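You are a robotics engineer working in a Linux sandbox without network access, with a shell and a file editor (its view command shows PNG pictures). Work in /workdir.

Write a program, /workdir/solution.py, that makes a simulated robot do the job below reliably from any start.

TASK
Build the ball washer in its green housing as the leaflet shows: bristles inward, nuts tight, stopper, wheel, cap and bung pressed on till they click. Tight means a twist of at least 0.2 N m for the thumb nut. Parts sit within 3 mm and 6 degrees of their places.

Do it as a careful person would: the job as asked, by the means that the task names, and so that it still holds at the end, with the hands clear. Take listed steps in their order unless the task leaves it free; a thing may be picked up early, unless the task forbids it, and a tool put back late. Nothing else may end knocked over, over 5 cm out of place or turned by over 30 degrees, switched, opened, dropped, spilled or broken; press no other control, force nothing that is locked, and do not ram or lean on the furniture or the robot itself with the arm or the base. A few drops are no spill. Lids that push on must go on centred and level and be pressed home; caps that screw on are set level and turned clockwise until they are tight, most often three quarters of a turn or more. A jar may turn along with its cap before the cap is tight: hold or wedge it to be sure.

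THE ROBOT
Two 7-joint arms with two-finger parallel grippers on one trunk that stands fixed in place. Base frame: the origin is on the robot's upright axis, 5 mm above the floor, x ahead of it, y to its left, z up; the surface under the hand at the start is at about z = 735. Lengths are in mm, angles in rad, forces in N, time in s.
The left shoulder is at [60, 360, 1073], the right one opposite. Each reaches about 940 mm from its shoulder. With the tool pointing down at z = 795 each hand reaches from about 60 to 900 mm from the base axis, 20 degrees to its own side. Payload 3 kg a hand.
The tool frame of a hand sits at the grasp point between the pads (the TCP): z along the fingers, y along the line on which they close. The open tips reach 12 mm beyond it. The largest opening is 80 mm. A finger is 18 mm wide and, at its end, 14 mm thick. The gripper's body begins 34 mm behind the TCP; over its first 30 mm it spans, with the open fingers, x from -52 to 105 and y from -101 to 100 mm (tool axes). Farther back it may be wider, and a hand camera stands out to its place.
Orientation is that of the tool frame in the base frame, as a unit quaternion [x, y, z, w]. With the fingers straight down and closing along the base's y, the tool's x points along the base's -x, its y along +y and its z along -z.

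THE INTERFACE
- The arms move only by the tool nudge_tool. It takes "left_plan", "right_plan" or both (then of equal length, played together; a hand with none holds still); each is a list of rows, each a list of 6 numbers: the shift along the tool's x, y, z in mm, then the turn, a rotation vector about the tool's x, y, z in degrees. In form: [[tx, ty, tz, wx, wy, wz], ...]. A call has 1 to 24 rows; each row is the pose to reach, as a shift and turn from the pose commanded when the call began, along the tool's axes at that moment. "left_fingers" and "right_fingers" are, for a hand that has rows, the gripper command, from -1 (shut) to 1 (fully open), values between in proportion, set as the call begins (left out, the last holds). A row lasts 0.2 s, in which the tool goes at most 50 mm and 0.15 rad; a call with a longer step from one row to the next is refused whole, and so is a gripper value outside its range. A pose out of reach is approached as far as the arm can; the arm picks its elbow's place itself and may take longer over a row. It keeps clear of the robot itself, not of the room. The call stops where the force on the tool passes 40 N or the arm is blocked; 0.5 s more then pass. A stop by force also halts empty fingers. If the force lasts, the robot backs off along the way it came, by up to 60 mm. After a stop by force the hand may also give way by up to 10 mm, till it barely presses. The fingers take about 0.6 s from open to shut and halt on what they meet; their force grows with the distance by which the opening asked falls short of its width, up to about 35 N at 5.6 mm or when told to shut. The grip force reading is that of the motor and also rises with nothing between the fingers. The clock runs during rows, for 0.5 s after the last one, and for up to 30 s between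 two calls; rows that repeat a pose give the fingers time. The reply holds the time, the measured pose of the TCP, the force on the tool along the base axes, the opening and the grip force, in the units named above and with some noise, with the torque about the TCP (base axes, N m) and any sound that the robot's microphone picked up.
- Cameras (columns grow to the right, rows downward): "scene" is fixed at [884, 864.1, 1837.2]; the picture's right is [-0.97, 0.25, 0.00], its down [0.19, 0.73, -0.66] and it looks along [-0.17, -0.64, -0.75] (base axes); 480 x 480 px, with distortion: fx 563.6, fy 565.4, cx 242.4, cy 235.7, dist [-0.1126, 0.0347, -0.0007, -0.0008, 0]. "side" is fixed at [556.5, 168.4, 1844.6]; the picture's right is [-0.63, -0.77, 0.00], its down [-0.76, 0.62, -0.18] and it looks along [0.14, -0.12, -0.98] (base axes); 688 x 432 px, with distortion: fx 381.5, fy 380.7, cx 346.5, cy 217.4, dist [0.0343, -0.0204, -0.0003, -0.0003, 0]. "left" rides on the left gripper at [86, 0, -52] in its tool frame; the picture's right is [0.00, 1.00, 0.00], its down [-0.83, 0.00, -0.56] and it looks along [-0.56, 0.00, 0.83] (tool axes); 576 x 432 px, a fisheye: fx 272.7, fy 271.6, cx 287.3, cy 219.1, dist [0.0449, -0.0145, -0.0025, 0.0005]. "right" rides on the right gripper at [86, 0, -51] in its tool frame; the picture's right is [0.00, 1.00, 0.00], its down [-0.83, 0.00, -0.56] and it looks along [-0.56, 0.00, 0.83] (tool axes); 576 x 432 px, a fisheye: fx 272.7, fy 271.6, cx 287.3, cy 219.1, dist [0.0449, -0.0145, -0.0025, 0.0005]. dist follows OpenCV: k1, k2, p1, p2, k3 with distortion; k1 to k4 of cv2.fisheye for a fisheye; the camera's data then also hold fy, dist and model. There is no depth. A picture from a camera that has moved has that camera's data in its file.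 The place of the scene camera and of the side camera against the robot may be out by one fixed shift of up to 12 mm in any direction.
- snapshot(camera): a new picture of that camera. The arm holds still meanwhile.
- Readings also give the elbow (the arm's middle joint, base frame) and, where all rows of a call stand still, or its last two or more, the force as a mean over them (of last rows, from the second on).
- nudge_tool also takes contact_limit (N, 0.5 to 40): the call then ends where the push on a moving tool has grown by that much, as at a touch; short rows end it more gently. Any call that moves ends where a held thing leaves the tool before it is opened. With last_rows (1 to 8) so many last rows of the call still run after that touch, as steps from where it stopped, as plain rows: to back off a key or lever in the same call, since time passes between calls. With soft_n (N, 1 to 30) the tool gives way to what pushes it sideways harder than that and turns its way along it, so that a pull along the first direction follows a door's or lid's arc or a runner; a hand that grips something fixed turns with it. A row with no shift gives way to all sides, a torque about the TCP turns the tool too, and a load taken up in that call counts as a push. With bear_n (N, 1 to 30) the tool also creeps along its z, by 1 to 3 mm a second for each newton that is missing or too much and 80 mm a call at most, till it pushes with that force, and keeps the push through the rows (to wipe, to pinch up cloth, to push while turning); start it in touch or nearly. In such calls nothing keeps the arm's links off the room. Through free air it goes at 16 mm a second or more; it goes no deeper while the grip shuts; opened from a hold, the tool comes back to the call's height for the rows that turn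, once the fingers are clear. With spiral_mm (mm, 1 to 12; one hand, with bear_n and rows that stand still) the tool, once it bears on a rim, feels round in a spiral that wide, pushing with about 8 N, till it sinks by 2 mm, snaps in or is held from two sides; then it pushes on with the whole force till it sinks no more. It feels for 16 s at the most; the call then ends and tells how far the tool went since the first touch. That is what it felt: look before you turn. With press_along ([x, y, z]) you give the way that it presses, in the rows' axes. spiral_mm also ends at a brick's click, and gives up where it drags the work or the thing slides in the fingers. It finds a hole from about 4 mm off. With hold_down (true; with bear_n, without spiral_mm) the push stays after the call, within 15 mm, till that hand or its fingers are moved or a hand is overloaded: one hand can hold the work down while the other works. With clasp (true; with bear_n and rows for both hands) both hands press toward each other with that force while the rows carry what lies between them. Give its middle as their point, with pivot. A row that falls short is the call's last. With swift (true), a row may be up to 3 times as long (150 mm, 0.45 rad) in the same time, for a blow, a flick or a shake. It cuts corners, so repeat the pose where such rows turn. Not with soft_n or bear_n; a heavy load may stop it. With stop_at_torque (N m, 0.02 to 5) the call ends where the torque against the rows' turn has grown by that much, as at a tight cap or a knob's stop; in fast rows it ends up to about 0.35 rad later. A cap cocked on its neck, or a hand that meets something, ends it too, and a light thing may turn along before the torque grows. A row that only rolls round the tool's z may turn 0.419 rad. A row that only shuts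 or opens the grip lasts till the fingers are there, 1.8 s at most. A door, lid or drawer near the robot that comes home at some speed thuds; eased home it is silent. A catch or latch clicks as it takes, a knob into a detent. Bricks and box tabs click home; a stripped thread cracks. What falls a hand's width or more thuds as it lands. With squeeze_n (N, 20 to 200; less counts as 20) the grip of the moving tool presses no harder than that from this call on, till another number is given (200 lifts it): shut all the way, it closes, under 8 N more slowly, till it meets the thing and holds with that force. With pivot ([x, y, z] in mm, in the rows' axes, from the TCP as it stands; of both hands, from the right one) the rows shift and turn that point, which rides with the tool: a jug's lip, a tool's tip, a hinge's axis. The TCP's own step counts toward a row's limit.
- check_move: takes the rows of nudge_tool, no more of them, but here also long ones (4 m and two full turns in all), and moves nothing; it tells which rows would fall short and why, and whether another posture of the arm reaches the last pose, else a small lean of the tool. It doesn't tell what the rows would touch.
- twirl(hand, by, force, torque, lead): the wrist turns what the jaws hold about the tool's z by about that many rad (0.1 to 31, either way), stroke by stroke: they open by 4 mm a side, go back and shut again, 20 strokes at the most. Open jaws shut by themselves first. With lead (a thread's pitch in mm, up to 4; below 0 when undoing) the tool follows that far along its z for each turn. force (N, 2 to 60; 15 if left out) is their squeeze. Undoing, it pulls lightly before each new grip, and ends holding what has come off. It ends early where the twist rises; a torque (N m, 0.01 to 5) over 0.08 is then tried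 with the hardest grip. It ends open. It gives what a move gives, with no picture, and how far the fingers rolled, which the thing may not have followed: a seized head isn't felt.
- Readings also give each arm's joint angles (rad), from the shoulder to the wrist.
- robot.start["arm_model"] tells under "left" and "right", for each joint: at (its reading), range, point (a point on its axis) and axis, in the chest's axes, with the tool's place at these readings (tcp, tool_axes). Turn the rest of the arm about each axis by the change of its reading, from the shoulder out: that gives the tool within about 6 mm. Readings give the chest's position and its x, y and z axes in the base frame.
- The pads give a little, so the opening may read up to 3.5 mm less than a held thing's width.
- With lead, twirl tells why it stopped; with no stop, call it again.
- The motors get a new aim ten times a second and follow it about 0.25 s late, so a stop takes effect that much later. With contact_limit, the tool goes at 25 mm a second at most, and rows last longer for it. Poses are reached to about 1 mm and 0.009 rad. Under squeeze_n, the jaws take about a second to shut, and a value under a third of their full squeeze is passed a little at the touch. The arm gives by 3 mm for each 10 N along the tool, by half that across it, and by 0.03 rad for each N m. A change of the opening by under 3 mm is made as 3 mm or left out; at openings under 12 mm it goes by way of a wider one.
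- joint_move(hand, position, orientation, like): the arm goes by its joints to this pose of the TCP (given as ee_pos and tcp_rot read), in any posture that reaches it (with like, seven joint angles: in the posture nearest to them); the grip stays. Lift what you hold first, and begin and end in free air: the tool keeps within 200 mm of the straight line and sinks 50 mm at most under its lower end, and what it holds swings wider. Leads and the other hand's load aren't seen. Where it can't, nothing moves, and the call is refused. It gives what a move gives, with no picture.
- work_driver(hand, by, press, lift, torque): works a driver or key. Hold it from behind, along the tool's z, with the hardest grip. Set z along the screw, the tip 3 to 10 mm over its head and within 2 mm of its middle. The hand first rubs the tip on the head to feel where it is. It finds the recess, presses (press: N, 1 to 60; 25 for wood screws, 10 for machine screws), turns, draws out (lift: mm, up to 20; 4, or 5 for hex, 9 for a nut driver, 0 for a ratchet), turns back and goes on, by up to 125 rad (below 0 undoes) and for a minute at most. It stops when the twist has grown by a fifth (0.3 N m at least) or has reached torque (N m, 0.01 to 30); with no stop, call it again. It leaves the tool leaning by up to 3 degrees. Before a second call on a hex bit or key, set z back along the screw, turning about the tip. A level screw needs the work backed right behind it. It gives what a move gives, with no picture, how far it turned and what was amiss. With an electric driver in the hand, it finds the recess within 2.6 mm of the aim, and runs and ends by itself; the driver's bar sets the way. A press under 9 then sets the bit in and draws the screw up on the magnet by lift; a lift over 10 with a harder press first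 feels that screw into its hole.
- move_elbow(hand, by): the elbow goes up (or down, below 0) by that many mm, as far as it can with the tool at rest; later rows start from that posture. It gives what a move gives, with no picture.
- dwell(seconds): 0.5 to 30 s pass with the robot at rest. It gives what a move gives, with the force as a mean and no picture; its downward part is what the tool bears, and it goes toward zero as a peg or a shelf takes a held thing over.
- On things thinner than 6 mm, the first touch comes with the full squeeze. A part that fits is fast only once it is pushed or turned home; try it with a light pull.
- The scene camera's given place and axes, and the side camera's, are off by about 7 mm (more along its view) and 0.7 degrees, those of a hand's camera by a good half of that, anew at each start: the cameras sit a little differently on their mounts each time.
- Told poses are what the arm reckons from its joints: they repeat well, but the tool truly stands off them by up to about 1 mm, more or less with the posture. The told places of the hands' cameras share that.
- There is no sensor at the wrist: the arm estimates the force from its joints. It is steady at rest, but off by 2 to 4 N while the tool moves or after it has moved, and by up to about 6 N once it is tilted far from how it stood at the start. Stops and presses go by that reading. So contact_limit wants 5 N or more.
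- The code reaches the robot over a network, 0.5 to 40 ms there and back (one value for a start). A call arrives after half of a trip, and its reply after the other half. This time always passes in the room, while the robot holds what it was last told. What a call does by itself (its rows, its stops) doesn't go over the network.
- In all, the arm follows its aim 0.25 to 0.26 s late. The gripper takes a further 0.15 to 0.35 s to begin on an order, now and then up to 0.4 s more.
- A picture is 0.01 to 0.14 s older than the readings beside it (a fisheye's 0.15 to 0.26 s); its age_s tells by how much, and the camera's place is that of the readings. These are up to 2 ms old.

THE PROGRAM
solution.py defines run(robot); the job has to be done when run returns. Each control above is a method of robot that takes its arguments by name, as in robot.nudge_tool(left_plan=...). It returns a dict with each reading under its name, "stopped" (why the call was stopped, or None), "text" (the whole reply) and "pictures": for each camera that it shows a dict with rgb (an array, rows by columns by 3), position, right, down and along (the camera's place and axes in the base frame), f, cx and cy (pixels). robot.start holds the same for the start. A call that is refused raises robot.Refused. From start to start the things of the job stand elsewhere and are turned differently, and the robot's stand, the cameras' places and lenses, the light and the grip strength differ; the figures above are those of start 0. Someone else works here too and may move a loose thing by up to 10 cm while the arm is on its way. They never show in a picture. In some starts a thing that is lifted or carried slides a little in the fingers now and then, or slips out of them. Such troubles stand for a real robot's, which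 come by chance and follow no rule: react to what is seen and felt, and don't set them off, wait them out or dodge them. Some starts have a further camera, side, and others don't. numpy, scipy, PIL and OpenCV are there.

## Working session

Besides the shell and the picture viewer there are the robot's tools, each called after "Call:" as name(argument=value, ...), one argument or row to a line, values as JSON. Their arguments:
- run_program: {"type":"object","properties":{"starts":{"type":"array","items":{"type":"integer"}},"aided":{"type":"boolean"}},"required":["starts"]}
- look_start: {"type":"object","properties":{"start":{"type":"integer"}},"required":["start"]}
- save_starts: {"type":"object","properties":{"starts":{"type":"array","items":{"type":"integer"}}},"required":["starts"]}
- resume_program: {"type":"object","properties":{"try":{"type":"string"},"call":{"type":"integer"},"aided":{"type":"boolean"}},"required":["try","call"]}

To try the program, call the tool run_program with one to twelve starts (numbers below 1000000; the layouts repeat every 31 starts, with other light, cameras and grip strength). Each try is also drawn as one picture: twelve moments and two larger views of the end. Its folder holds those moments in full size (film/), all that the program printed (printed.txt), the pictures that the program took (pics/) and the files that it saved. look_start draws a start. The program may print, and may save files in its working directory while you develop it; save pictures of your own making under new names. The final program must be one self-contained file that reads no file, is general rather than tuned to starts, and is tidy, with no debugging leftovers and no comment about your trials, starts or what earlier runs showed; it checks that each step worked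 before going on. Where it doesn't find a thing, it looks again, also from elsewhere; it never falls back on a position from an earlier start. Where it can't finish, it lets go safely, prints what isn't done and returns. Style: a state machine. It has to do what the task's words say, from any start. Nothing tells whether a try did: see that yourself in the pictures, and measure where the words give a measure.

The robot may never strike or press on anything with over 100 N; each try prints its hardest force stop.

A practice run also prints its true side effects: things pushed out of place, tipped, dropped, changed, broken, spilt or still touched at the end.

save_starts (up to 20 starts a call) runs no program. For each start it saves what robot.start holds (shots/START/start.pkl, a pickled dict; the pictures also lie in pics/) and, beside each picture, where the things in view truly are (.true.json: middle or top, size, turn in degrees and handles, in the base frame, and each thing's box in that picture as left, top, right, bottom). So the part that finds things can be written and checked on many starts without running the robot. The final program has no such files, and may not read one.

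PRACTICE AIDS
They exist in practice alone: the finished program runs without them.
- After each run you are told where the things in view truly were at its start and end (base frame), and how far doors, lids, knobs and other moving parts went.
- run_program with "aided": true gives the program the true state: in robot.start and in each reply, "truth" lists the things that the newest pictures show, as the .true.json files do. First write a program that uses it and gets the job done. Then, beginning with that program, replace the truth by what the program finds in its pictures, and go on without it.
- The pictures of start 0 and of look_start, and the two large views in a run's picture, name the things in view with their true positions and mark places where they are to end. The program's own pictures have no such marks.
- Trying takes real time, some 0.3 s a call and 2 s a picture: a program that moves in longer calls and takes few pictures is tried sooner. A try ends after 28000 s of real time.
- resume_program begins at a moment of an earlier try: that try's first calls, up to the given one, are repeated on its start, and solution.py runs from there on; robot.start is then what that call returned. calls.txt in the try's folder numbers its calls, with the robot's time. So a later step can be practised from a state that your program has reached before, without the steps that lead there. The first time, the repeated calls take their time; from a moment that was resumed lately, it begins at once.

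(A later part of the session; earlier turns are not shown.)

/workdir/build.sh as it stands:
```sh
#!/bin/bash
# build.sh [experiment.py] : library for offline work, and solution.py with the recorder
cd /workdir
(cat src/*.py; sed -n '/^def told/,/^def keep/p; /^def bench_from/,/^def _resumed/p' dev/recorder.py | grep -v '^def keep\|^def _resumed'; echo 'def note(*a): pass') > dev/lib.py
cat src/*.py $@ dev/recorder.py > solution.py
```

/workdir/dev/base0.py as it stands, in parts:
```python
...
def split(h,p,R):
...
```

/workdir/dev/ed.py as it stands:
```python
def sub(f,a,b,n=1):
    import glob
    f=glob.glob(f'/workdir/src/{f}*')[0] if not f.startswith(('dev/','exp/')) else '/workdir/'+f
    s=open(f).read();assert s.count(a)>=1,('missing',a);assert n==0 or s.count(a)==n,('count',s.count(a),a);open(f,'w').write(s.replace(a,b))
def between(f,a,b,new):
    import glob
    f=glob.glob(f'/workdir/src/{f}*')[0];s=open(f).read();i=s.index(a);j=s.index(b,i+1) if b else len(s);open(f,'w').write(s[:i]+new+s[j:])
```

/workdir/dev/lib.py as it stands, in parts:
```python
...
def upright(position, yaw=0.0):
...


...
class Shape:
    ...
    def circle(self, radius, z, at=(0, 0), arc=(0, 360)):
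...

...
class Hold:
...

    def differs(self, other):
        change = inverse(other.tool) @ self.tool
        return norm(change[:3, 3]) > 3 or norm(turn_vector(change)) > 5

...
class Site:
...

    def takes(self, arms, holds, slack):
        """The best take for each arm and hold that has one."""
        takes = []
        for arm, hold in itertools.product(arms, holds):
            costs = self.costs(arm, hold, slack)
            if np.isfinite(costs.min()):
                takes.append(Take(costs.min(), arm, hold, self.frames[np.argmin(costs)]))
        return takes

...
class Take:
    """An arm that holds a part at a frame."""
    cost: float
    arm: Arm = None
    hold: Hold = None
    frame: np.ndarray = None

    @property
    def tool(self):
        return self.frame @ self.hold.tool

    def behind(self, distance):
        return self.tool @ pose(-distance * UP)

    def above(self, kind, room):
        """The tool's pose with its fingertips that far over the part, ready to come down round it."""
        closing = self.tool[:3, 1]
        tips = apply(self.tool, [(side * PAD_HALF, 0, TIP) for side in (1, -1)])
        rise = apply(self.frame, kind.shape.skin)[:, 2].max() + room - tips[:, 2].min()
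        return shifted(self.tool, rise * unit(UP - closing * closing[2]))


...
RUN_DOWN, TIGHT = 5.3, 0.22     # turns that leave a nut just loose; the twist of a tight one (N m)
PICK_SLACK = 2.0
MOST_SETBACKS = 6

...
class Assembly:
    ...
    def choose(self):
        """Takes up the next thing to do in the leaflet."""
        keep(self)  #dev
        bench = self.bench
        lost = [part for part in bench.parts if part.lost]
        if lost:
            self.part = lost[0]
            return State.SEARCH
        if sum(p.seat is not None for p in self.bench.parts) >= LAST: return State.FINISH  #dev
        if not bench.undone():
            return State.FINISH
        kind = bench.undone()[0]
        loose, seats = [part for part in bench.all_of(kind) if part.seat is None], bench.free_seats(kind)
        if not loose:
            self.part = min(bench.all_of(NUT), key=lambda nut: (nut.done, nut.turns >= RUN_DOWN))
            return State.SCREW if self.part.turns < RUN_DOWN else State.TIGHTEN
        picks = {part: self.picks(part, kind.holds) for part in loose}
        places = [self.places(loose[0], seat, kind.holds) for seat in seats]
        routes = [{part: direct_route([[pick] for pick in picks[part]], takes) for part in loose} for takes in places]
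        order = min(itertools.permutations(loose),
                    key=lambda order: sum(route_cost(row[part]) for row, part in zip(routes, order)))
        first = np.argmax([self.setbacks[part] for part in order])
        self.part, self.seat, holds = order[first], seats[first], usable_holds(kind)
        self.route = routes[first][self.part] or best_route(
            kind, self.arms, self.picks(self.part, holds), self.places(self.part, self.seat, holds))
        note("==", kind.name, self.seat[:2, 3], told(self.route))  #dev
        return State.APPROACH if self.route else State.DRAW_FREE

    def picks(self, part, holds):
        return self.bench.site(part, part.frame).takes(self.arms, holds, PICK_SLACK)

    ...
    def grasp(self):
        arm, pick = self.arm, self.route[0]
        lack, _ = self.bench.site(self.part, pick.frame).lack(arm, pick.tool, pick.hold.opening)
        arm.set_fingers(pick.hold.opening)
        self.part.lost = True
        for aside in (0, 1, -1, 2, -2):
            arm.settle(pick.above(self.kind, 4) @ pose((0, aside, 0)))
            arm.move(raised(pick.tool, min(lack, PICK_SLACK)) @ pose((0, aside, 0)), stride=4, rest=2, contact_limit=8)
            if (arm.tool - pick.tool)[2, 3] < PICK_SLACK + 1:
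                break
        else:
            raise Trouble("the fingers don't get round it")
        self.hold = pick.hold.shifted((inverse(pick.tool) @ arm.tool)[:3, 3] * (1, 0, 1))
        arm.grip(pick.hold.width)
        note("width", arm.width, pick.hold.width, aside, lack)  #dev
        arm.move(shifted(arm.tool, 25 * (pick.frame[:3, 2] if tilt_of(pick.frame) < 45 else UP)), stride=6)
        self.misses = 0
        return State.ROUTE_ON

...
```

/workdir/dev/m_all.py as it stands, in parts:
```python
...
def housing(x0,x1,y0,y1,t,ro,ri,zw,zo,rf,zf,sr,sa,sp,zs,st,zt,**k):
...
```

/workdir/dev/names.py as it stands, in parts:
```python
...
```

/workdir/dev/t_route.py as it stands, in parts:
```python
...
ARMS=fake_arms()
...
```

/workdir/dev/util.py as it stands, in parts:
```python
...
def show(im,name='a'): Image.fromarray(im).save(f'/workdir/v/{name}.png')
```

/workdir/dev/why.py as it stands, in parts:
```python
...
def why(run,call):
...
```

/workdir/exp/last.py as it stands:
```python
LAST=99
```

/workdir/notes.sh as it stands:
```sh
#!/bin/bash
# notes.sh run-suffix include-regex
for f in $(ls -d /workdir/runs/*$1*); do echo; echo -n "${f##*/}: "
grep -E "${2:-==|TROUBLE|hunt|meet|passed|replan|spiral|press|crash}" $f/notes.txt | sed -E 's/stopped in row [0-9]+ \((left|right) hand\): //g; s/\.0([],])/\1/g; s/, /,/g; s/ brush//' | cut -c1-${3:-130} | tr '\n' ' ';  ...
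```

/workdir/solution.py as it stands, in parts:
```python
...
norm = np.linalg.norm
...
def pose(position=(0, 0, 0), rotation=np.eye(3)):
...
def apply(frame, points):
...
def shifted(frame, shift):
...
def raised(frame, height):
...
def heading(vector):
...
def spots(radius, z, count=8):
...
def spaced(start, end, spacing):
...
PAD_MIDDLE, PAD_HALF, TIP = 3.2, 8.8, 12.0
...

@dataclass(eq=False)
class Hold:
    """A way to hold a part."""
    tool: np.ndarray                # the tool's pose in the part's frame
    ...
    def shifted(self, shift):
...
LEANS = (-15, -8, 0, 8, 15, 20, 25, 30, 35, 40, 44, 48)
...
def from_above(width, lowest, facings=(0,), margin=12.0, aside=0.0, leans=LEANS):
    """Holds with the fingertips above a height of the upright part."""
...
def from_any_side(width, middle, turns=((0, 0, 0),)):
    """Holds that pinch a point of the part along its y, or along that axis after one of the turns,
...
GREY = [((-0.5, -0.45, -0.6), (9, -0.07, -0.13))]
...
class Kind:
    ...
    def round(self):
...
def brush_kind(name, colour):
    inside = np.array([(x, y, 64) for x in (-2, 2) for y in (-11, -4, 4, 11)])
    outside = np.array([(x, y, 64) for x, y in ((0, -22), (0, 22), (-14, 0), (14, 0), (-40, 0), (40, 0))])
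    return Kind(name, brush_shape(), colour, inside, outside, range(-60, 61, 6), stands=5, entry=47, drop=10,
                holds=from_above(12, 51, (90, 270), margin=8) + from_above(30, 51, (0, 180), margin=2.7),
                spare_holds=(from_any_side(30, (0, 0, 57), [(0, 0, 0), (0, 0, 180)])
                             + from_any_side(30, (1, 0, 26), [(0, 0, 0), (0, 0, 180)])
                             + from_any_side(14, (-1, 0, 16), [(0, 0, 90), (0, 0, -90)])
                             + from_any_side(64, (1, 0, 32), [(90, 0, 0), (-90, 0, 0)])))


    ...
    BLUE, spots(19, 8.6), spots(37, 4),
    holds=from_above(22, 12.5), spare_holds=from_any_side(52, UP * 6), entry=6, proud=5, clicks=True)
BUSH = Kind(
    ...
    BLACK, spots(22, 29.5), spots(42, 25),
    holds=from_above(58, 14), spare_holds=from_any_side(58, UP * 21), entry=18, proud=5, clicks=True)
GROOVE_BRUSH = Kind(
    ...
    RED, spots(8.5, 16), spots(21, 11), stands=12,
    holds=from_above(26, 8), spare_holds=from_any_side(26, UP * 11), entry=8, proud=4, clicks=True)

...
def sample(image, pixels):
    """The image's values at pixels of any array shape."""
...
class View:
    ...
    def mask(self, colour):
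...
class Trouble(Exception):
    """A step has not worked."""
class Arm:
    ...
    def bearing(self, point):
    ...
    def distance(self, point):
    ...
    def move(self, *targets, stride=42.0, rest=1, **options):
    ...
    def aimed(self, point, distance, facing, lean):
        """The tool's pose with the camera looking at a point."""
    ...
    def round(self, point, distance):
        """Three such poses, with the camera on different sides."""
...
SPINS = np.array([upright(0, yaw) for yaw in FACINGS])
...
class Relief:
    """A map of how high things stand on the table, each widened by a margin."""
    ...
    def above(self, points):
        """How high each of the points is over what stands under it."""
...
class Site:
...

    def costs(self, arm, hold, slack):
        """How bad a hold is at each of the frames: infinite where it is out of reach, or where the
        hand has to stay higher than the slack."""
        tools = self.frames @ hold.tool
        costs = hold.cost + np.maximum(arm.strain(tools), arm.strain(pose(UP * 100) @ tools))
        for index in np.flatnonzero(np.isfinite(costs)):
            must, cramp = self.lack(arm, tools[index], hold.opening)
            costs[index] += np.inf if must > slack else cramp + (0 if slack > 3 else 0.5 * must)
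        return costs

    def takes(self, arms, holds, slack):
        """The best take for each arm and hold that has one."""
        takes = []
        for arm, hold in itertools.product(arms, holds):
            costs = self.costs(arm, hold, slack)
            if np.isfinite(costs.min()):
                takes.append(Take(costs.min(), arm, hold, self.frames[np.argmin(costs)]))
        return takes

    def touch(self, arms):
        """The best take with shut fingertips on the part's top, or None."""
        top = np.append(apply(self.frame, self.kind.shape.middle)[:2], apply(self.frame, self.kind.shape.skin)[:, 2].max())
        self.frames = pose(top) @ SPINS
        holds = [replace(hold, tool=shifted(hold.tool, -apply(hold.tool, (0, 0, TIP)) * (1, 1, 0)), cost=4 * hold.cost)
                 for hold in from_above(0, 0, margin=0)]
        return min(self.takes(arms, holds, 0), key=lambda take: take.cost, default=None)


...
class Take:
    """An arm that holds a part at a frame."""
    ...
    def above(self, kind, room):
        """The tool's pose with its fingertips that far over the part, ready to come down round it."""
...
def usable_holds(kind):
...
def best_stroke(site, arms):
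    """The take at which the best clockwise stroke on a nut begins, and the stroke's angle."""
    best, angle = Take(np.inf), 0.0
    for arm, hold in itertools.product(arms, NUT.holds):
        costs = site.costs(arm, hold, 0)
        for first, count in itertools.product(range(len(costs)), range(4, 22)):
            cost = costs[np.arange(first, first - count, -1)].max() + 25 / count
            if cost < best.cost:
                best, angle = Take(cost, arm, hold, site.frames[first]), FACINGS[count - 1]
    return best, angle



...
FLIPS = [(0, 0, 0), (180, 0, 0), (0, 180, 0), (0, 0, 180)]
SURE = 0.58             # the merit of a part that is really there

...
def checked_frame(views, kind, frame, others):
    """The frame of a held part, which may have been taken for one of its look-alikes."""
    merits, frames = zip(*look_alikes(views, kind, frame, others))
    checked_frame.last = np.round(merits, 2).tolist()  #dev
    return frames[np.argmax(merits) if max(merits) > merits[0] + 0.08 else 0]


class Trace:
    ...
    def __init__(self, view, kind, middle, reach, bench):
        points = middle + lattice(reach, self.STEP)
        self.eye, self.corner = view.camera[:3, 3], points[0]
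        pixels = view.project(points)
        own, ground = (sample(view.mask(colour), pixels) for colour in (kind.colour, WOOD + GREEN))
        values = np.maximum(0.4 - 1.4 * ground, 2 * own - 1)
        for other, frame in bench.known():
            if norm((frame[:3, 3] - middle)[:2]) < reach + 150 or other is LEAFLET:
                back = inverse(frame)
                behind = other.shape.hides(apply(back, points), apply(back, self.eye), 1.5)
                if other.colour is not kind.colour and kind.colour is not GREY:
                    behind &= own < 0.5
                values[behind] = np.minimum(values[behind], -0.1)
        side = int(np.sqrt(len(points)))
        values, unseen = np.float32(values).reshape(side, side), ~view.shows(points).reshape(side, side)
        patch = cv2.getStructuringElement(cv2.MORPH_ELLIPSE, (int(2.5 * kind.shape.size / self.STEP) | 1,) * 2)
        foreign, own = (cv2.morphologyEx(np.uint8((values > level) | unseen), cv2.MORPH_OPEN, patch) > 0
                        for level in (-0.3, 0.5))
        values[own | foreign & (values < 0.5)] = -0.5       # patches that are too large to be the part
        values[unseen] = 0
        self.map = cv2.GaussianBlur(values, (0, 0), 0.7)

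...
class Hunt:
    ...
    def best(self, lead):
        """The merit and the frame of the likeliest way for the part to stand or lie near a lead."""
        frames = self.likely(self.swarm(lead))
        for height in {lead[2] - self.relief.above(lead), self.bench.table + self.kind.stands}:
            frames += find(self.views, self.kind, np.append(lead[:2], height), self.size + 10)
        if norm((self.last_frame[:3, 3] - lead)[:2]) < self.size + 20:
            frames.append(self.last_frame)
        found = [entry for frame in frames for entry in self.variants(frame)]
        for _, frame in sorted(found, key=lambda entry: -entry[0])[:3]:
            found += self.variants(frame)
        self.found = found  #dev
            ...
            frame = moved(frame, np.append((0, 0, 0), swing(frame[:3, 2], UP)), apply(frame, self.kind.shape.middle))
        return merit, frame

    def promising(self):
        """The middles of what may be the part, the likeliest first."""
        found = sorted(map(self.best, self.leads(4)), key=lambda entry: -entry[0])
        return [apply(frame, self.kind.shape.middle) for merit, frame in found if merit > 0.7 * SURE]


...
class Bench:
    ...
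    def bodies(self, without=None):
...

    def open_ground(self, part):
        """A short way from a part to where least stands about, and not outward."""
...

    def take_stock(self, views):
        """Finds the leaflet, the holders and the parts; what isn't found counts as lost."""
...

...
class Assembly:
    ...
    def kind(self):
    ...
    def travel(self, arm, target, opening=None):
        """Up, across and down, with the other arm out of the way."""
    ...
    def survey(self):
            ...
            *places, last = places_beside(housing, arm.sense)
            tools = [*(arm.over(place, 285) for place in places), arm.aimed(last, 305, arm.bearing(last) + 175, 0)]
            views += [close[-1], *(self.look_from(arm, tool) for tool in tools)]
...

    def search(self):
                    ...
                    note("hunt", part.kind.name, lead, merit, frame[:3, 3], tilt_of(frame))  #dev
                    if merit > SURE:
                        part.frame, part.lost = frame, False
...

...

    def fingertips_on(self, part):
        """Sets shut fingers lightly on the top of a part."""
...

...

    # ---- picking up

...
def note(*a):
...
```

```bash
cd /workdir/dev && cat > /tmp/e.py <<'E'
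from ed import *
sub('20','''                             + from_any_side(14, (-1, 0, 16)''','''                             + from_any_side(21.6, (-7, 0, 20), [(0, 0, 0), (0, 0, 180)])
                             + from_any_side(14, (-1, 0, 16)''')
sub('20','entry=6, proud=5','entry=6, proud=3')
sub('20','entry=18, proud=5','entry=18, proud=2')
sub('20','entry=8, proud=4','entry=8, proud=2')
sub('55','merits[0] + 0.08','merits[0] + 0.15')
sub('55','SURE = 0.58 ','SURE = 0.7  ')
sub('55','merit > 0.7 * SURE','merit > 0.6 * SURE')
sub('55','''                if other.colour is not kind.colour and kind.colour is not GREY:
                    behind &= own < 0.5
''','''                behind &= (own < 0.5) | (sample(view.mask(other.colour), pixels) > 0.5)
''')
sub('55','''        return merit, frame

    def promising''','''        return merit, raised(frame, np.clip(-np.quantile(self.relief.above(apply(frame, self.kind.shape.skin)), 0.05), 0, 2))

    def promising''')
sub('70','if merit > SURE:','if merit > SURE - 0.03 * self.setbacks[part]:')
sub('70','arm.aimed(last, 305, arm.bearing(last) + 175, 0)','arm.aimed(last, 305, heading(housing[:3, 3]) + 180, 0)')
between('50','    def touch(self','\n\n@dataclass','''    def touch(self, arms, way=(0, 0, 0)):
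        """The best take with shut fingertips on the part's top that has room all along a way, or None."""
        skin = apply(self.frame, self.kind.shape.skin)
        top = np.append(apply(self.frame, self.kind.shape.middle)[:2], skin[:, 2].max())
        for hold in from_above(0, 0, margin=0, leans=sorted(LEANS, key=abs)):
            hold.tool = shifted(hold.tool, -apply(hold.tool, (0, 0, TIP)) * (1, 1, 0))
            for arm in sorted(arms, key=lambda arm: arm.distance(top)):
                costs = sum(self.costs(arm, hold, 0, pose(point) @ SPINS) for point in spaced(top, top + way, 25))
                if np.isfinite(costs.min()):
                    return Take(costs.min(), arm, hold, pose(top) @ SPINS[np.argmin(costs)])
        return None
''')
sub('50','def costs(self, arm, hold, slack):','def costs(self, arm, hold, slack, frames):')
sub('50','tools = self.frames @ hold.tool','tools = frames @ hold.tool')
sub('50','costs = self.costs(arm, hold, slack)','costs = self.costs(arm, hold, slack, self.frames)')
sub('50','site.costs(arm, hold, 0)','site.costs(arm, hold, 0, site.frames)')
between('60','    def open_ground','    def take_stock','''    def free_ways(self, part):
        """The shifts by which a part could be drawn without pushing anything, those to open ground first."""
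        relief, skin = Relief(self.bodies(part), self.table, 0), apply(part.frame, part.kind.shape.skin)
        about = skin.mean(axis=0) + np.vstack([spots(radius, 0, 16) for radius in (15, 30, 45, 60, 100)])

        def overlap(way):
            return (relief.above(skin + way) < -2).mean()

        ways = [way for length in (20, 45, 80) for way in spots(length, 0, 16)
                if max(map(overlap, spaced(way / 5, way, 5))) <= overlap(0)]
        return sorted(ways, key=lambda way: 0.05 * norm(way) - relief.above(about + way).mean())

''')
between('70','    def fingertips_on','    # ---- picking up','''    def fingertips_on(self, take):
        """Sets shut fingers lightly on the top of the part."""
        if take is None:
            raise Trouble("no hand gets at it")
        self.arm = take.arm
        self.travel(self.arm, raised(take.tool, 15), opening=0)
        self.arm.move(raised(take.tool, -12), stride=2.5, contact_limit=6)

    def draw_free(self):
        """Draws a part that no hand can pick up to where one can, or else toward open ground."""
        part, bench, holds = self.part, self.bench, usable_holds(self.kind)
        site, ways, take = bench.site(part, part.frame), bench.free_ways(part), None
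        useful = (way for way in ways if bench.site(part, shifted(part.frame, way)).takes(self.arms, holds, 0))
        for way in itertools.chain(useful, ways):
            if take := site.touch(self.arms, way):
                break
        self.fingertips_on(take)
        note("draw", way)  #dev
        part.frame, part.lost = shifted(part.frame, way), True
        self.arm.move(shifted(self.arm.tool, way), stride=3, bear_n=6, press_along=self.arm.down)
        self.arm.move(raised(self.arm.tool, 40), stride=8)
        raise Trouble("it lay too awkwardly to be picked up")

''')
E
python /tmp/e.py; cd ..; ./build.sh exp/last.py; python dev/names.py solution.py; cat dev/t_route.py | head -30; cat > dev/t_draw.py <<'E'
from why import *
import time
for a in sys.argv[1:]:
    run,c=a.split('@');B,p=why(run,int(c));t=time.time()
    p.frame=raised(p.frame,max(0,B.table-apply(p.frame,p.kind.shape.skin)[:,2].min()))
    H=usable_holds(p.kind);S=B.site(p,p.frame);print(' picks',len(S.takes(ARMS,H,2)),round(time.time()-t,1))
    W=B.free_ways(p);print(' ways',len(W))
    for w in W:
        n=len(B.site(p,shifted(p.frame,w)).takes(ARMS,H,0))
        if n and S.touch(ARMS,w): print(' way',w.round(),n);break
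    print(' time',round(time.time()-t,1))
E
cd dev; python t_draw.py 031_start42@169 031_start53@175 031_start53@284
```

```text
undefined {'RESUME'}
unused ['_', '__getattr__', '__init__', 'approach', 'carry', 'choose', 'draw_free', 'finish', 'grasp', 'hand_over', 'insert', 'press', 'put_down', 'recover', 'release', 'route_on', 'screw', 'search', 'survey', 'tighten', 'verify']
attrs ['_getframe', 'dwell', 'f_locals', 'format_exc', 'joint_move', 'move_elbow', 'nudge_tool', 'process_time', 'snapshot']
from ctx import *
import time,types,multiprocessing as mp
cv2.setNumThreads(1)
def fake_arms():
    A=[]
    for n,s in(('right',1),('left',-1)):
        a=Arm.__new__(Arm);a.name=n;a.sense=s;a.shoulder=SHOULDER*(1,s,1);A.append(a)
    return A
ARMS=fake_arms()
def bench_of(run,upto=None):
    k=pickle.load(open(rundir(run)+'/kept.pkl','rb'))[0]
    B=Bench(np.array(k['fixtures']['HOUSING']));B.fixtures={eval(a):np.array(b) for a,b in k['fixtures'].items()}
    B.parts=[Part(eval(p[0]),np.array(p[1])) for p in k['parts']]
    for kind,seats in STEPS:
        if kind is upto or upto is None: break
        for p,s in zip(B.all_of(kind),seats): p.seat=s;p.frame=B.housing@s
    return B
def site(B,p,f): return Site(p.kind,f,B.bodies(p),B.table)
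def desc(t):
    z=t.hold.tool[:3,2];return f"{t.arm.name[0]}{t.hold.width:g}@{t.hold.tool[2,3]:.0f}/{np.degrees(np.arccos(-z[2])):.0f}"
def work(a):
    kind,rot=a;kind=eval(kind);B=bench_of('025_start40',kind);p=B.all_of(kind)[0];seat=dict(STEPS)[kind][0];out=[];t=time.time()
    H=usable_holds(kind);places=site(B,p,B.housing@seat).takes(ARMS,H,kind.drop)
    for yaw in (0,80,170,250):
        f=pose(apply(B.housing,(-185,0,0)),turn(UP*yaw)@turn(rot));f=raised(f,B.table-apply(f,kind.shape.skin)[:,2].min());f=shifted(f,-(f[:3,:3]@kind.shape.middle)*(1,1,0));p.frame=f
        picks=site(B,p,f).takes(ARMS,H,2);r=best_route(kind,ARMS,picks,places)
        out.append('>'.join(map(desc,r[:-1:2]))+f" {route_cost(r):.0f}" if r else f"none({len(picks)})")
    return f"{kind.name} {rot} {len(H)} {len(places)}: "+' | '.join(out)+f" {time.time()-t:.0f}s"
if __name__=='__main__':
    C=[('STIFF_BRUSH',(0,90,0)),('STIFF_BRUSH',(0,-90,0)),('STIFF_BRUSH',(90,0,0)),('NUT',(180,0,0)),('NUT',(90,0,0)),('ROTOR',(90,0,0)),('ROTOR',(103,0,0)),('STOPPER',(180,0,0)),('STOPPER',(133,0,0)),('BUSH',(74,0,0)),('BUSH',(180,0,0)),('WHEEL',(180,0,0)),('WHEEL',(40,0,0)),('GROOVE_BRUSH',(88,0,0)),('POST',(86,0,0)),('CAP',(180,0,0)),('CAP',(42,0,0)),('CAP',(90,0,0)),('BUNG',(102,0,0)),('BUNG',(180,0,0)),('BUNG',(62,0,0))]
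stiff brush lowest -1.4 x axis [ 0.03  0.   -1.  ]
[(r64@32/90, 15.8, 24.5, 0.2), (r64@32/90, 11.2, 26.6, 0.2), (r30@57/90, 7.3, 29.6, 0.3), (l64@32/90, 15.8, 24.5, inf), (r30@57/90, 7.3, 31.9, 0.1), (l64@32/90, 11.2, 26.6, inf)]
 picks 0 0.8Traceback (most recent call last):
  File "/tmp/e.py", line 1, in <module>
    from ed import *
ModuleNotFoundError: No module named 'ed'
Traceback (most recent call last):
  File "/workdir/dev/t_draw.py", line 7, in <module>
    W=B.free_ways(p);print(' ways',len(W))
      ^^^^^^^^^^^
AttributeError: 'Bench' object has no attribute 'free_ways'. Did you mean: 'free_seats'?
```

```bash
cd /workdir/dev && python - < /tmp/e.py; cd ..; ./build.sh exp/last.py; cd dev; python t_draw.py 031_start42@169 031_start53@175 031_start53@284 | cut -c1-200
```

```text
stiff brush lowest -1.4 x axis [ 0.03  0.   -1.  ]
[(r64@32/90, 15.8, 24.5, 0.2), (r64@32/90, 11.2, 26.6, 0.2), (r30@57/90, 7.3, 29.6, 0.3), (l64@32/90, 15.8, 24.5, inf), (r21.6@20/90, 31.9, 18.8, 0.1), (r21.6@20/90, 31.9, 24.9, 0.3)]
 picks 0 0.9
 ways 0
 time 0.9
stiff brush lowest -1.7 x axis [ 0.01 -0.01 -1.  ]
[(r30@57/90, 7.8, 7.2, 0.2), (r21.6@24/60, -2.8, 8.7, 0.5), (r21.6@24/60, -2.8, 8.7, 0.6), (r30@59/75, 10.0, 2.8, 0.3), (r30@59/75, 10.0, 2.8, 0.4), (r30@61/60, 11.7, 5.5, 0.6)]
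 picks 0 0.9
 ways 5
 way [ 8. 18.  0.] 1
 time 2.7
stiff brush lowest -2.3 x axis [ 0.01 -0.   -1.  ]
[(r21.6@20/90, 2.2, -36.4, 0.2), (r64@32/90, 2.3, -22.4, 0.0), (r64@32/90, 2.3, -8.3, 1.7), (r21.6@22/75, 3.9, -5.3, 0.3), (r21.6@22/75, 3.9, -5.3, 0.4), (r21.6@18/105, 4.3, -13.5, 0.4)]
 picks 5 0.9
 ways 17
 way [ -8. -18.   0.] 3
 time 1.8
```

```bash
cd /workdir/dev && cat > /tmp/t.py <<'E'
from why import *
B,p=why('031_start42',169)
p.frame=raised(p.frame,max(0,B.table-apply(p.frame,p.kind.shape.skin)[:,2].min()))
R=Relief(B.bodies(p),B.table,0);sk=apply(p.frame,p.kind.shape.skin)
ov=lambda w:(R.above(sk+w)<-2).mean()
print(ov(0))
for L in (20,45,80): print([int(100*max(map(ov,spaced(w/5,w,5)))) for w in spots(L,0,16)]); print([len(B.site(p,shifted(p.frame,w)).takes(ARMS,usable_holds(p.kind),0)) for w in spots(L,0,16)])
im=cv2.applyColorMap(np.uint8(np.clip(np.sqrt(R.tenths/1000)*255,0,255)),cv2.COLORMAP_VIRIDIS)[...,::-1].copy()
c=np.int32((sk[:,:2]-R.CORNER)*2)
for q in c: cv2.circle(im,tuple(map(int,q)),2,(255,0,0),-1)
m=c.mean(0).astype(int);show(cv2.resize(im[m[1]-400:m[1]+400,m[0]-400:m[0]+400][::-1],(400,400),interpolation=cv2.INTER_AREA))
E
python - < /tmp/t.py | cut -c1-100
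```

```text
stiff brush lowest -1.4 x axis [ 0.03  0.   -1.  ]
[(r64@32/90, 15.8, 24.5, 0.2), (r64@32/90, 11.2, 26.6, 0.2), (r30@57/90, 7.3, 29.6, 0.3), (l64@32/90
0.0
[10, 7, 6, 9, 10, 8, 6, 10, 16, 20, 17, 10, 7, 10, 11, 11]
[0, 0, 0, 0, 0, 0, 0, 0, 0, 0, 0, 0, 0, 0, 0, 0]
[12, 23, 26, 36, 38, 31, 21, 16, 40, 68, 76, 42, 17, 13, 11, 11]
[0, 0, 0, 0, 0, 0, 0, 0, 0, 0, 0, 0, 0, 0, 0, 0]
[12, 34, 61, 72, 72, 59, 50, 16, 40, 70, 95, 77, 19, 13, 12, 11]
[0, 2, 0, 0, 0, 0, 0, 0, 0, 0, 0, 0, 0, 0, 6, 6]
```

View /workdir/v/a.png

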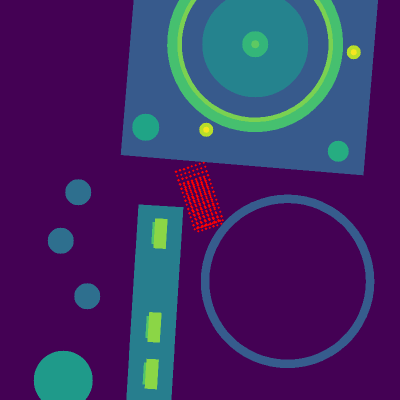

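```bash
cd /workdir/dev && python - <<'E'
from ed import *
sub('20','''    def differs(self''','''    def askew(self, angle):
        """The hold turned about the fingers, which turn the part after them as they shut."""
        return replace(self, tool=self.tool @ upright(0, angle), opening=self.opening + 0.4 * abs(angle),
                       cost=self.cost + 0.3 * abs(angle))

    def differs(self''')
between('50','    def takes(self','    def touch','''    def takes(self, arms, holds, slack, skews=(0,)):
        """The best take for each arm and hold that has one, with the first of the skews that will do."""
        takes = []
        for arm, hold in itertools.product(arms, holds):
            for skew in skews:
                costs = self.costs(arm, hold.askew(skew), slack, self.frames)
                if np.isfinite(costs.min()):
                    takes.append(Take(costs.min(), arm, hold, self.frames[np.argmin(costs)], skew))
                    break
        return takes

''')
sub('50','''    frame: np.ndarray = None

    @property
    def tool(self):
        return self.frame @ self.hold.tool
''','''    frame: np.ndarray = None
    skew: float = 0.0

    @property
    def tool(self):
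        return self.frame @ self.hold.askew(self.skew).tool

    @property
    def opening(self):
        return self.hold.askew(self.skew).opening
''')
sub('70','pick.hold.opening','pick.opening',0)
sub('70','self.picks(self.part, holds), self','self.picks(self.part, holds, SKEWS), self')
sub('70','''    def picks(self, part, holds):
        return self.bench.site(part, part.frame).takes(self.arms, holds, PICK_SLACK)''','''    def picks(self, part, holds, skews=(0,)):
        return self.bench.site(part, part.frame).takes(self.arms, holds, PICK_SLACK, skews)''')
sub('70','PICK_SLACK = 2.0\n','PICK_SLACK, SKEWS = 2.0, (0, 8, -8, 16, -16, 24, -24)\n')
sub('60','<= overlap(0)]','<= overlap(0) + 0.04]')
E
cd ..; ./build.sh exp/last.py; cd dev; sed -i 's/S.takes(ARMS,H,2)/S.takes(ARMS,H,2,SKEWS)/' t_draw.py; python t_draw.py 031_start42@169 031_start53@175 031_start53@284 | grep -v '^\[' | cut -c1-200
```

```text
stiff brush lowest -1.4 x axis [ 0.03  0.   -1.  ]
 picks 0 5.2
 ways 0
 time 5.3
stiff brush lowest -1.7 x axis [ 0.01 -0.01 -1.  ]
 picks 2 5.3
 ways 14
 way [18. -8.  0.] 3
 time 6.2
stiff brush lowest -2.3 x axis [ 0.01 -0.   -1.  ]
 picks 10 5.2
 ways 39
 way [  8. -18.   0.] 5
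 time 6.1
```

```bash
cd /workdir/dev && python - <<'E'
from ed import *
between('60','    def free_ways','    def take_stock','''    def free_ways(self, part):
        """The shifts by which a part could be drawn; first those that touch least and end on open ground."""
        relief, skin = Relief(self.bodies(part), self.table, 0), apply(part.frame, part.kind.shape.skin)
        about = skin.mean(axis=0) + np.vstack([spots(radius, 0, 16) for radius in (15, 30, 45, 60, 100)])

        def overlap(way):
            shares = (relief.above(skin + spaced(0 * way, way, 5)[:, None]) < -2).mean(axis=1)
            return shares.max() - shares[0]

        ways = [way for length in (20, 45, 80) for way in spots(length, 0, 16) if overlap(way) < 0.15]
        return sorted(ways, key=lambda way: 200 * overlap(way) + 0.05 * norm(way) - relief.above(about + way).mean())

''')
E
cd ..; ./build.sh exp/last.py; cd dev; python t_draw.py 031_start42@169 031_start53@175 | grep -v '^\[' | cut -c1-200
```

```text
stiff brush lowest -1.4 x axis [ 0.03  0.   -1.  ]
 picks 0 5.0
 ways 21
 way [ 57. -57.   0.] 6
 time 17.7
stiff brush lowest -1.7 x axis [ 0.01 -0.01 -1.  ]
 picks 2 4.9
 ways 36
 way [ 8. 18.  0.] 1
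 time 6.6
```

Call:
run_program(
  starts=[38,39,47,40,50,32],
  aided=true,
)

```text
start 38: the program ran to its end; ended at 2793 s after 1466 calls; force stops 0; side effects: none; picture: runs/032_start38/film.png
truly, at the start (base frame, mm): floor brush middle [522.0, 547.0, 745.0], turned -88.0 degrees; stiff brush middle [685.0, -32.0, 768.0], turned -76.0 degrees; soft brush middle [708.0, -123.0, 768.0], turned -76.0 degrees; stiff brush middle [696.0, -78.0, 768.0], turned -76.0 degrees; soft brush middle [719.0, -169.0, 768.0], turned -76.0 degrees; stiff brush middle [742.0, -260.0, 768.0], turned -76.0 degrees; soft brush middle [730.0, -214.0, 768.0], turned -76.0 degrees; rotor brush middle [809.0, -193.0, 775.0], turned -103.0 degrees; seal ring middle [861.0, -35.0, 736.0], turned -67.0 degrees; washer cover middle [831.0, 496.0, 753.0], turned -117.0 degrees; bearing bush middle [523.0, 311.0, 750.0], turned -76.0 degrees; towel post middle [552.0, 402.0, 786.0], turned -76.0 degrees; groove brush middle [570.0, 329.0, 775.0], turned -76.0 degrees; thumb nut middle [604.0, -18.0, 738.0], turned -103.0 degrees; thumb nut middle [594.0, -71.0, 738.0], turned -98.0 degrees; thumb nut middle [634.0, -192.0, 738.0], turned -50.0 degrees
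truly, at the end (base frame, mm): floor brush middle [737.0, 178.0, 761.0], turned -176.0 degrees; stiff brush middle [677.0, 198.0, 779.0], turned 70.0 degrees; soft brush middle [726.0, 240.0, 779.0], turned 11.0 degrees; stiff brush middle [785.0, 218.0, 779.0], turned -50.0 degrees; soft brush middle [797.0, 157.0, 779.0], turned -109.0 degrees; stiff brush middle [749.0, 116.0, 779.0], turned -170.0 degrees; soft brush middle [689.0, 136.0, 779.0], turned 131.0 degrees; rotor brush middle [737.0, 178.0, 819.0], turned -76.0 degrees; seal ring middle [736.0, 178.0, 788.0], turned -56.0 degrees; washer cover middle [748.0, 181.0, 814.0], turned -80.0 degrees; bearing bush middle [737.0, 179.0, 831.0], turned 39.0 degrees; towel post middle [552.0, 402.0, 786.0], turned -76.0 degrees; groove brush middle [570.0, 329.0, 775.0], turned -76.0 degrees; thumb nut middle [679.0, 258.0, 826.0], turned -50.0 degrees; thumb nut middle [712.0, 82.0, 826.0], turned -54.0 degrees; thumb nut middle [834.0, 196.0, 826.0], turned -23.0 degrees
carry (soft brush): it slipped out of the fingers
approach (groove brush): it is no longer where it was
search (groove brush): it is nowhere to be seen
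search (groove brush): it is nowhere to be seen
Not done: groove brush, towel post, cap, bung
cpu 287 calls 1467

start 39: the program ran to its end; ended at 2238 s after 1277 calls; force stops 0; side effects: none; picture: runs/032_start39/film.png
truly, at the start (base frame, mm): floor brush middle [565.0, 572.0, 753.0], turned -96.0 degrees; stiff brush middle [701.0, -66.0, 776.0], turned -87.0 degrees; soft brush middle [707.0, -160.0, 776.0], turned -87.0 degrees; stiff brush middle [704.0, -113.0, 776.0], turned -87.0 degrees; soft brush middle [710.0, -207.0, 776.0], turned -87.0 degrees; stiff brush middle [715.0, -301.0, 776.0], turned -87.0 degrees; soft brush middle [712.0, -254.0, 776.0], turned -87.0 degrees; rotor brush middle [795.0, -208.0, 783.0], turned -105.0 degrees; seal ring middle [839.0, -50.0, 744.0], turned -81.0 degrees; washer cover middle [765.0, 480.0, 760.0], turned -82.0 degrees; bearing bush middle [584.0, 314.0, 758.0], turned -74.0 degrees; towel post middle [609.0, 407.0, 794.0], turned -74.0 degrees; groove brush middle [630.0, 335.0, 783.0], turned -74.0 degrees; thumb nut middle [578.0, 87.0, 746.0], turned -59.0 degrees; thumb nut middle [593.0, 14.0, 746.0], turned -67.0 degrees; thumb nut middle [674.0, -9.0, 746.0], turned -100.0 degrees
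truly, at the end (base frame, mm): floor brush middle [747.0, 169.0, 769.0], turned 175.0 degrees; stiff brush middle [689.0, 193.0, 787.0], turned 68.0 degrees; soft brush middle [739.0, 231.0, 787.0], turned 8.0 degrees; stiff brush middle [797.0, 208.0, 787.0], turned -52.0 degrees; soft brush middle [805.0, 145.0, 787.0], turned -112.0 degrees; stiff brush middle [756.0, 107.0, 787.0], turned -173.0 degrees; soft brush middle [697.0, 131.0, 787.0], turned 128.0 degrees; rotor brush middle [747.0, 170.0, 827.0], turned -74.0 degrees; seal ring middle [747.0, 170.0, 796.0], turned -43.0 degrees; washer cover middle [759.0, 172.0, 821.0], turned -82.0 degrees; bearing bush middle [748.0, 170.0, 839.0], turned 160.0 degrees; towel post middle [853.0, 83.0, 799.0], turned 89.0 degrees; groove brush middle [659.0, 64.0, 788.0], turned -113.0 degrees; thumb nut middle [845.0, 183.0, 834.0], turned -52.0 degrees; thumb nut middle [693.0, 252.0, 834.0], turned -22.0 degrees; thumb nut middle [718.0, 74.0, 834.0], turned -71.0 degrees
carry (cover): it slipped out of the fingers
approach (wheel): it is no longer where it was
The ball washer is built.
cpu 149 calls 1278

start 47: the program ran to its end; ended at 3112 s after 1734 calls; force stops 0; side effects: none; picture: runs/032_start47/film.png
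truly, at the start (base frame, mm): floor brush middle [690.0, 262.0, 744.0], turned -100.0 degrees; stiff brush middle [624.0, -302.0, 767.0], turned -102.0 degrees; soft brush middle [604.0, -394.0, 767.0], turned -102.0 degrees; stiff brush middle [614.0, -348.0, 767.0], turned -102.0 degrees; soft brush middle [593.0, -439.0, 767.0], turned -102.0 degrees; stiff brush middle [573.0, -531.0, 767.0], turned -102.0 degrees; soft brush middle [583.0, -485.0, 767.0], turned -102.0 degrees; rotor brush middle [655.0, -585.0, 774.0], turned -93.0 degrees; seal ring middle [777.0, -414.0, 735.0], turned -95.0 degrees; washer cover middle [880.0, 161.0, 751.0], turned -106.0 degrees; bearing bush middle [646.0, 61.0, 749.0], turned -100.0 degrees; towel post middle [710.0, 133.0, 785.0], turned -100.0 degrees; groove brush middle [697.0, 59.0, 774.0], turned -100.0 degrees; thumb nut middle [581.0, -236.0, 737.0], turned -74.0 degrees; thumb nut middle [548.0, -339.0, 737.0], turned -104.0 degrees; thumb nut middle [495.0, -369.0, 737.0], turned -103.0 degrees
truly, at the end (base frame, mm): floor brush middle [755.0, -137.0, 760.0], turned 36.0 degrees; stiff brush middle [740.0, -198.0, 778.0], turned 166.0 degrees; soft brush middle [801.0, -181.0, 778.0], turned -134.0 degrees; stiff brush middle [816.0, -119.0, 778.0], turned -74.0 degrees; soft brush middle [770.0, -76.0, 778.0], turned -13.0 degrees; stiff brush middle [709.0, -93.0, 778.0], turned 46.0 degrees; soft brush middle [695.0, -154.0, 778.0], turned 106.0 degrees; rotor brush middle [755.0, -137.0, 818.0], turned -56.0 degrees; seal ring middle [754.0, -137.0, 787.0], turned -64.0 degrees; washer cover middle [766.0, -140.0, 812.0], turned -104.0 degrees; bearing bush middle [755.0, -137.0, 830.0], turned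 -119.0 degrees; towel post middle [820.0, -256.0, 790.0], turned -90.0 degrees; groove brush middle [634.0, -202.0, 779.0], turned -111.0 degrees; thumb nut middle [851.0, -161.0, 825.0], turned -73.0 degrees; thumb nut middle [736.0, -40.0, 825.0], turned -76.0 degrees; thumb nut middle [693.0, -214.0, 825.0], turned -63.0 degrees
grasp (floor brush): the fingers shut to 0 mm, not 26
carry (floor brush): it slipped out of the fingers
grasp (floor brush): it slipped out of the fingers
carry (groove brush): it slipped out of the fingers
search (groove brush): it is nowhere to be seen
The ball washer is built.
cpu 282 calls 1735

start 40: the program ran to its end; ended at 2195 s after 1324 calls; force stops 0; side effects: none; picture: runs/032_start40/film.png
truly, at the start (base frame, mm): floor brush middle [690.0, 348.0, 750.0], turned -100.0 degrees; stiff brush middle [689.0, -213.0, 773.0], turned -100.0 degrees; soft brush middle [672.0, -306.0, 773.0], turned -100.0 degrees; stiff brush middle [681.0, -260.0, 773.0], turned -100.0 degrees; soft brush middle [664.0, -352.0, 773.0], turned -100.0 degrees; stiff brush middle [647.0, -445.0, 773.0], turned -100.0 degrees; soft brush middle [656.0, -398.0, 773.0], turned -100.0 degrees; rotor brush middle [722.0, -460.0, 780.0], turned -100.0 degrees; seal ring middle [849.0, -300.0, 741.0], turned -94.0 degrees; washer cover middle [911.0, 238.0, 757.0], turned -86.0 degrees; bearing bush middle [644.0, 140.0, 755.0], turned -99.0 degrees; towel post middle [706.0, 214.0, 791.0], turned -99.0 degrees; groove brush middle [695.0, 140.0, 780.0], turned -99.0 degrees; thumb nut middle [576.0, -143.0, 743.0], turned -90.0 degrees; thumb nut middle [590.0, -263.0, 743.0], turned -80.0 degrees; thumb nut middle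 [600.0, -197.0, 743.0], turned -135.0 degrees
truly, at the end (base frame, mm): floor brush middle [787.0, -42.0, 766.0], turned -129.0 degrees; stiff brush middle [845.0, -16.0, 784.0], turned -67.0 degrees; soft brush middle [794.0, 20.0, 784.0], turned -6.0 degrees; stiff brush middle [781.0, -105.0, 784.0], turned 174.0 degrees; soft brush middle [838.0, -79.0, 784.0], turned -126.0 degrees; stiff brush middle [737.0, -4.0, 784.0], turned 54.0 degrees; soft brush middle [730.0, -67.0, 784.0], turned 114.0 degrees; rotor brush middle [788.0, -42.0, 824.0], turned -70.0 degrees; seal ring middle [787.0, -41.0, 793.0], turned -63.0 degrees; washer cover middle [800.0, -42.0, 818.0], turned -97.0 degrees; bearing bush middle [788.0, -42.0, 836.0], turned -120.0 degrees; towel post middle [868.0, -152.0, 796.0], turned -152.0 degrees; groove brush middle [676.0, -122.0, 785.0], turned -127.0 degrees; thumb nut middle [756.0, 52.0, 831.0], turned -42.0 degrees; thumb nut middle [736.0, -126.0, 831.0], turned -40.0 degrees; thumb nut middle [886.0, -53.0, 831.0], turned 41.0 degrees
The ball washer is built.
cpu 60 calls 1325

start 50: the program ran to its end; ended at 810 s after 391 calls; force stops 0; side effects: none; picture: runs/032_start50/film.png
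truly, at the start (base frame, mm): floor brush middle [787.0, 7.0, 746.0], turned -131.0 degrees; stiff brush middle [474.0, -512.0, 769.0], turned -128.0 degrees; soft brush middle [415.0, -585.0, 769.0], turned -128.0 degrees; stiff brush middle [444.0, -548.0, 769.0], turned -128.0 degrees; soft brush middle [386.0, -622.0, 769.0], turned -128.0 degrees; stiff brush middle [327.0, -696.0, 769.0], turned -128.0 degrees; soft brush middle [357.0, -659.0, 769.0], turned -128.0 degrees; rotor brush middle [362.0, -785.0, 776.0], turned -113.0 degrees; seal ring middle [562.0, -682.0, 736.0], turned -116.0 degrees; washer cover middle [896.0, -225.0, 753.0], turned -109.0 degrees; bearing bush middle [613.0, -183.0, 751.0], turned -122.0 degrees; towel post middle [699.0, -141.0, 787.0], turned -122.0 degrees; groove brush middle [659.0, -204.0, 776.0], turned -122.0 degrees; thumb nut middle [407.0, -476.0, 739.0], turned -132.0 degrees; thumb nut middle [439.0, -405.0, 739.0], turned -164.0 degrees; thumb nut middle [365.0, -455.0, 739.0], turned -113.0 degrees
truly, at the end (base frame, mm): floor brush middle [787.0, 7.0, 746.0], turned -131.0 degrees; stiff brush middle [474.0, -512.0, 769.0], turned -128.0 degrees; soft brush middle [415.0, -585.0, 769.0], turned -128.0 degrees; stiff brush middle [444.0, -548.0, 769.0], turned -128.0 degrees; soft brush middle [386.0, -622.0, 769.0], turned -128.0 degrees; stiff brush middle [327.0, -696.0, 769.0], turned -128.0 degrees; soft brush middle [357.0, -659.0, 769.0], turned -128.0 degrees; rotor brush middle [362.0, -785.0, 776.0], turned -113.0 degrees; seal ring middle [562.0, -682.0, 736.0], turned -116.0 degrees; washer cover middle [896.0, -225.0, 753.0], turned -109.0 degrees; bearing bush middle [613.0, -183.0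, 751.0], turned -122.0 degrees; towel post middle [699.0, -141.0, 787.0], turned -122.0 degrees; groove brush middle [659.0, -204.0, 776.0], turned -122.0 degrees; thumb nut middle [407.0, -476.0, 739.0], turned -132.0 degrees; thumb nut middle [439.0, -405.0, 739.0], turned -164.0 degrees; thumb nut middle [365.0, -455.0, 739.0], turned -113.0 degrees
search (thumb nut): the right arm was stopped on its way
search (thumb nut): the right arm was stopped on its way
search (thumb nut): the right arm was stopped on its way
search (thumb nut): the right arm was stopped on its way
search (thumb nut): the right arm was stopped on its way
search (thumb nut): the right arm was stopped on its way
Not done: floor brush, stiff brush, soft brush, seal ring, rotor brush, cover, thumb nut, stopper, bearing bush, wheel, groove brush, towel post, cap, bung
cpu 216 calls 392

start 32: the program ran to its end; ended at 2204 s after 1293 calls; force stops 1, the hardest at 40 N; side effects: none; picture: runs/032_start32/film.png
truly, at the start (base frame, mm): floor brush middle [688.0, 356.0, 745.0], turned -102.0 degrees; stiff brush middle [635.0, -270.0, 768.0], turned -99.0 degrees; soft brush middle [621.0, -362.0, 768.0], turned -99.0 degrees; stiff brush middle [628.0, -316.0, 768.0], turned -99.0 degrees; soft brush middle [614.0, -409.0, 768.0], turned -99.0 degrees; stiff brush middle [599.0, -502.0, 768.0], turned -99.0 degrees; soft brush middle [606.0, -455.0, 768.0], turned -99.0 degrees; rotor brush middle [686.0, -507.0, 775.0], turned -100.0 degrees; seal ring middle [768.0, -344.0, 736.0], turned -102.0 degrees; washer cover middle [876.0, 211.0, 752.0], turned -101.0 degrees; bearing bush middle [628.0, 132.0, 750.0], turned -111.0 degrees; towel post middle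 [704.0, 191.0, 786.0], turned -111.0 degrees; groove brush middle [677.0, 121.0, 775.0], turned -111.0 degrees; thumb nut middle [576.0, -191.0, 738.0], turned -108.0 degrees; thumb nut middle [559.0, -256.0, 738.0], turned -109.0 degrees; thumb nut middle [534.0, -319.0, 738.0], turned -123.0 degrees
truly, at the end (base frame, mm): floor brush middle [766.0, -82.0, 761.0], turned -128.0 degrees; stiff brush middle [826.0, -61.0, 779.0], turned -71.0 degrees; soft brush middle [814.0, -122.0, 779.0], turned -130.0 degrees; stiff brush middle [755.0, -144.0, 779.0], turned 170.0 degrees; soft brush middle [778.0, -20.0, 779.0], turned -10.0 degrees; stiff brush middle [719.0, -41.0, 779.0], turned 49.0 degrees; soft brush middle [707.0, -102.0, 779.0], turned 109.0 degrees; rotor brush middle [766.0, -82.0, 819.0], turned -64.0 degrees; seal ring middle [766.0, -81.0, 788.0], turned -74.0 degrees; washer cover middle [778.0, -83.0, 813.0], turned -101.0 degrees; bearing bush middle [766.0, -81.0, 831.0], turned -123.0 degrees; towel post middle [838.0, -197.0, 791.0], turned -167.0 degrees; groove brush middle [649.0, -154.0, 780.0], turned -136.0 degrees; thumb nut middle [742.0, 14.0, 826.0], turned -65.0 degrees; thumb nut middle [709.0, -162.0, 826.0], turned -85.0 degrees; thumb nut middle [864.0, -100.0, 826.0], turned 53.0 degrees
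The ball washer is built.
cpu 76 calls 1294
```

```bash
cd /workdir && ./notes.sh 032_ 'TROUBLE|hunt|meet|passed|replan|press|crash|missing|draw' 150
```

```text
032_start32: [91] missing ['thumb nut'] [121] hunt thumb nut [575.5,-191.7,737.6] 0.91 [575.6,-191.5,731] 0.0 
032_start38: [90] missing [] [310] TROUBLE CARRY it slipped out of the fingers ['heard: thud','the held thing left the tool; the commanded pose is now the'] [338] hunt soft [723.4,-178.3,783.2] 0.77 [729.7,-178.1,750.3] 0.0 [1028] TROUBLE APPROACH it is no longer where it was [] [1074] hunt groove [639.7,174.9,777.6] 0.31 [673.7,107.8,829.3] 104.52 [1117] hunt groove [570.9,329.6,777] 0.43 [570.2,329.9,738.5] 0.0 [1194] hunt groove [715,-88.2,745.5] 0.46 [701.6,-28.7,758] 91.33 [1213] hunt groove [703.7,9.8,752.2] 0.31 [678.4,52,746] 94.41 [1229] hunt groove [759.2,89.3,802.4] 0.41 [701.3,89.5,819.3] 96.13 [1229] TROUBLE SEARCH it is nowhere to be seen [] [1277] hunt groove [639.9,175,777.8] 0.3 [674.7,112.2,838.7] 113.63 [1304] hunt groove [631.8,197.4,837.6] 0.36 [642.1,155.7,799.3] 64.63 [1334] hunt groove [570.7,329.6,777] 0.44 [570.2,330,738.7] 0.0 [1353] hunt groove [541.4,-79.7,738.8] 0.17 [535.3,-48.4,745.7] 73.06 [1443] hunt groove [696,3.3,756] 0.33 [701.1,-90.9,750.5] 92.83 [1457] hunt groove [714.2,20.3,748.6] 0.33 [678,52,747.9] 97.89 [1457] TROUBLE SEARCH it is nowhere to be seen [] 
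032_start39: [89] missing [] [427] TROUBLE CARRY it slipped out of the fingers ['heard: thud','the held thing left the tool; the commanded pose is now the'] [458] hunt cover [750.2,389.2,759.8] 1.13 [737.9,386.8,738.9] 0.0 [1062] TROUBLE APPROACH it is no longer where it was [] [1100] hunt wheel [624.3,-352.4,752.6] 0.93 [624,-352.1,738.5] 0.0 [1153] replan l20.8@78/0 0.0 
032_start40: [90] missing [] 
032_start47: [93] missing [] [108] TROUBLE GRASP the fingers shut to 0 mm,not 26 [] [140] hunt floor [752.1,278.5,745.1] 0.88 [752.6,278.4,730.1] 0.0 [159] TROUBLE CARRY it slipped out of the fingers ['heard: thud','the held thing left the tool; the commanded pose is now the '] [193] hunt floor [754.3,278.2,744] 0.88 [754.3,278,730] 0.0 [208] TROUBLE GRASP it slipped out of the fingers ['the held thing left the tool; the commanded pose is now the '] [235] hunt floor [755.1,281.5,744] 0.9 [755,281.2,730] 0.0 [1207] TROUBLE CARRY it slipped out of the fingers ['the held thing left the tool; the commanded pose is now the'] [1238] hunt groove [697.9,58,775.2] 0.63 [698.2,57.9,736.5] 0.0 [1254] hunt groove [805.1,257.2,753.2] 0.24 [758.7,125.3,792.3] 135.48 [1294] hunt groove [730.9,368.3,766.2] 0.27 [732.2,247.3,798.6] 139.05 [1340] hunt groove [742.4,10.8,829.8] 0.46 [697.3,56.9,735.9] 0.0 [1377] hunt groove [869.6,459.9,736.3] 0.31 [967.1,447,729.8] 90.53 [1411] hunt groove [404.6,-569.5,742.6] 0.26 [463.9,-529.9,750.6] 94.01 [1438] hunt groove [753.5,-272.8,733.4] 0.31 [774.5,-276.2,731.3] 83.82 [1452] TROUBLE SEARCH it is nowhere to be seen [] [1487] hunt groove [698,58,775] 0.43 [712.8,79.3,736] 51.41 [1507] hunt groove [723.5,278.8,740.8] 0.02 [691.3,198.8,740.1] 91.02 [1519] hunt groove [728.6,192.3,730.1] 0.21 [730.7,112.3,809.1] 139.68 [1594] hunt groove [686.7,36.2,756.6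] 0.7 [698,57.7,736.6] 0.0 
032_start50: [89] missing ['thumb nut'] [137] TROUBLE SEARCH the right arm was stopped on its way [] [181] TROUBLE SEARCH the right arm was stopped on its way [] [235] TROUBLE SEARCH the right arm was stopped on its way [] [280] TROUBLE SEARCH the right arm was stopped on its way [] [331] TROUBLE SEARCH the right arm was stopped on its way [] [380] TROUBLE SEARCH the right arm was stopped on its way [] 
```

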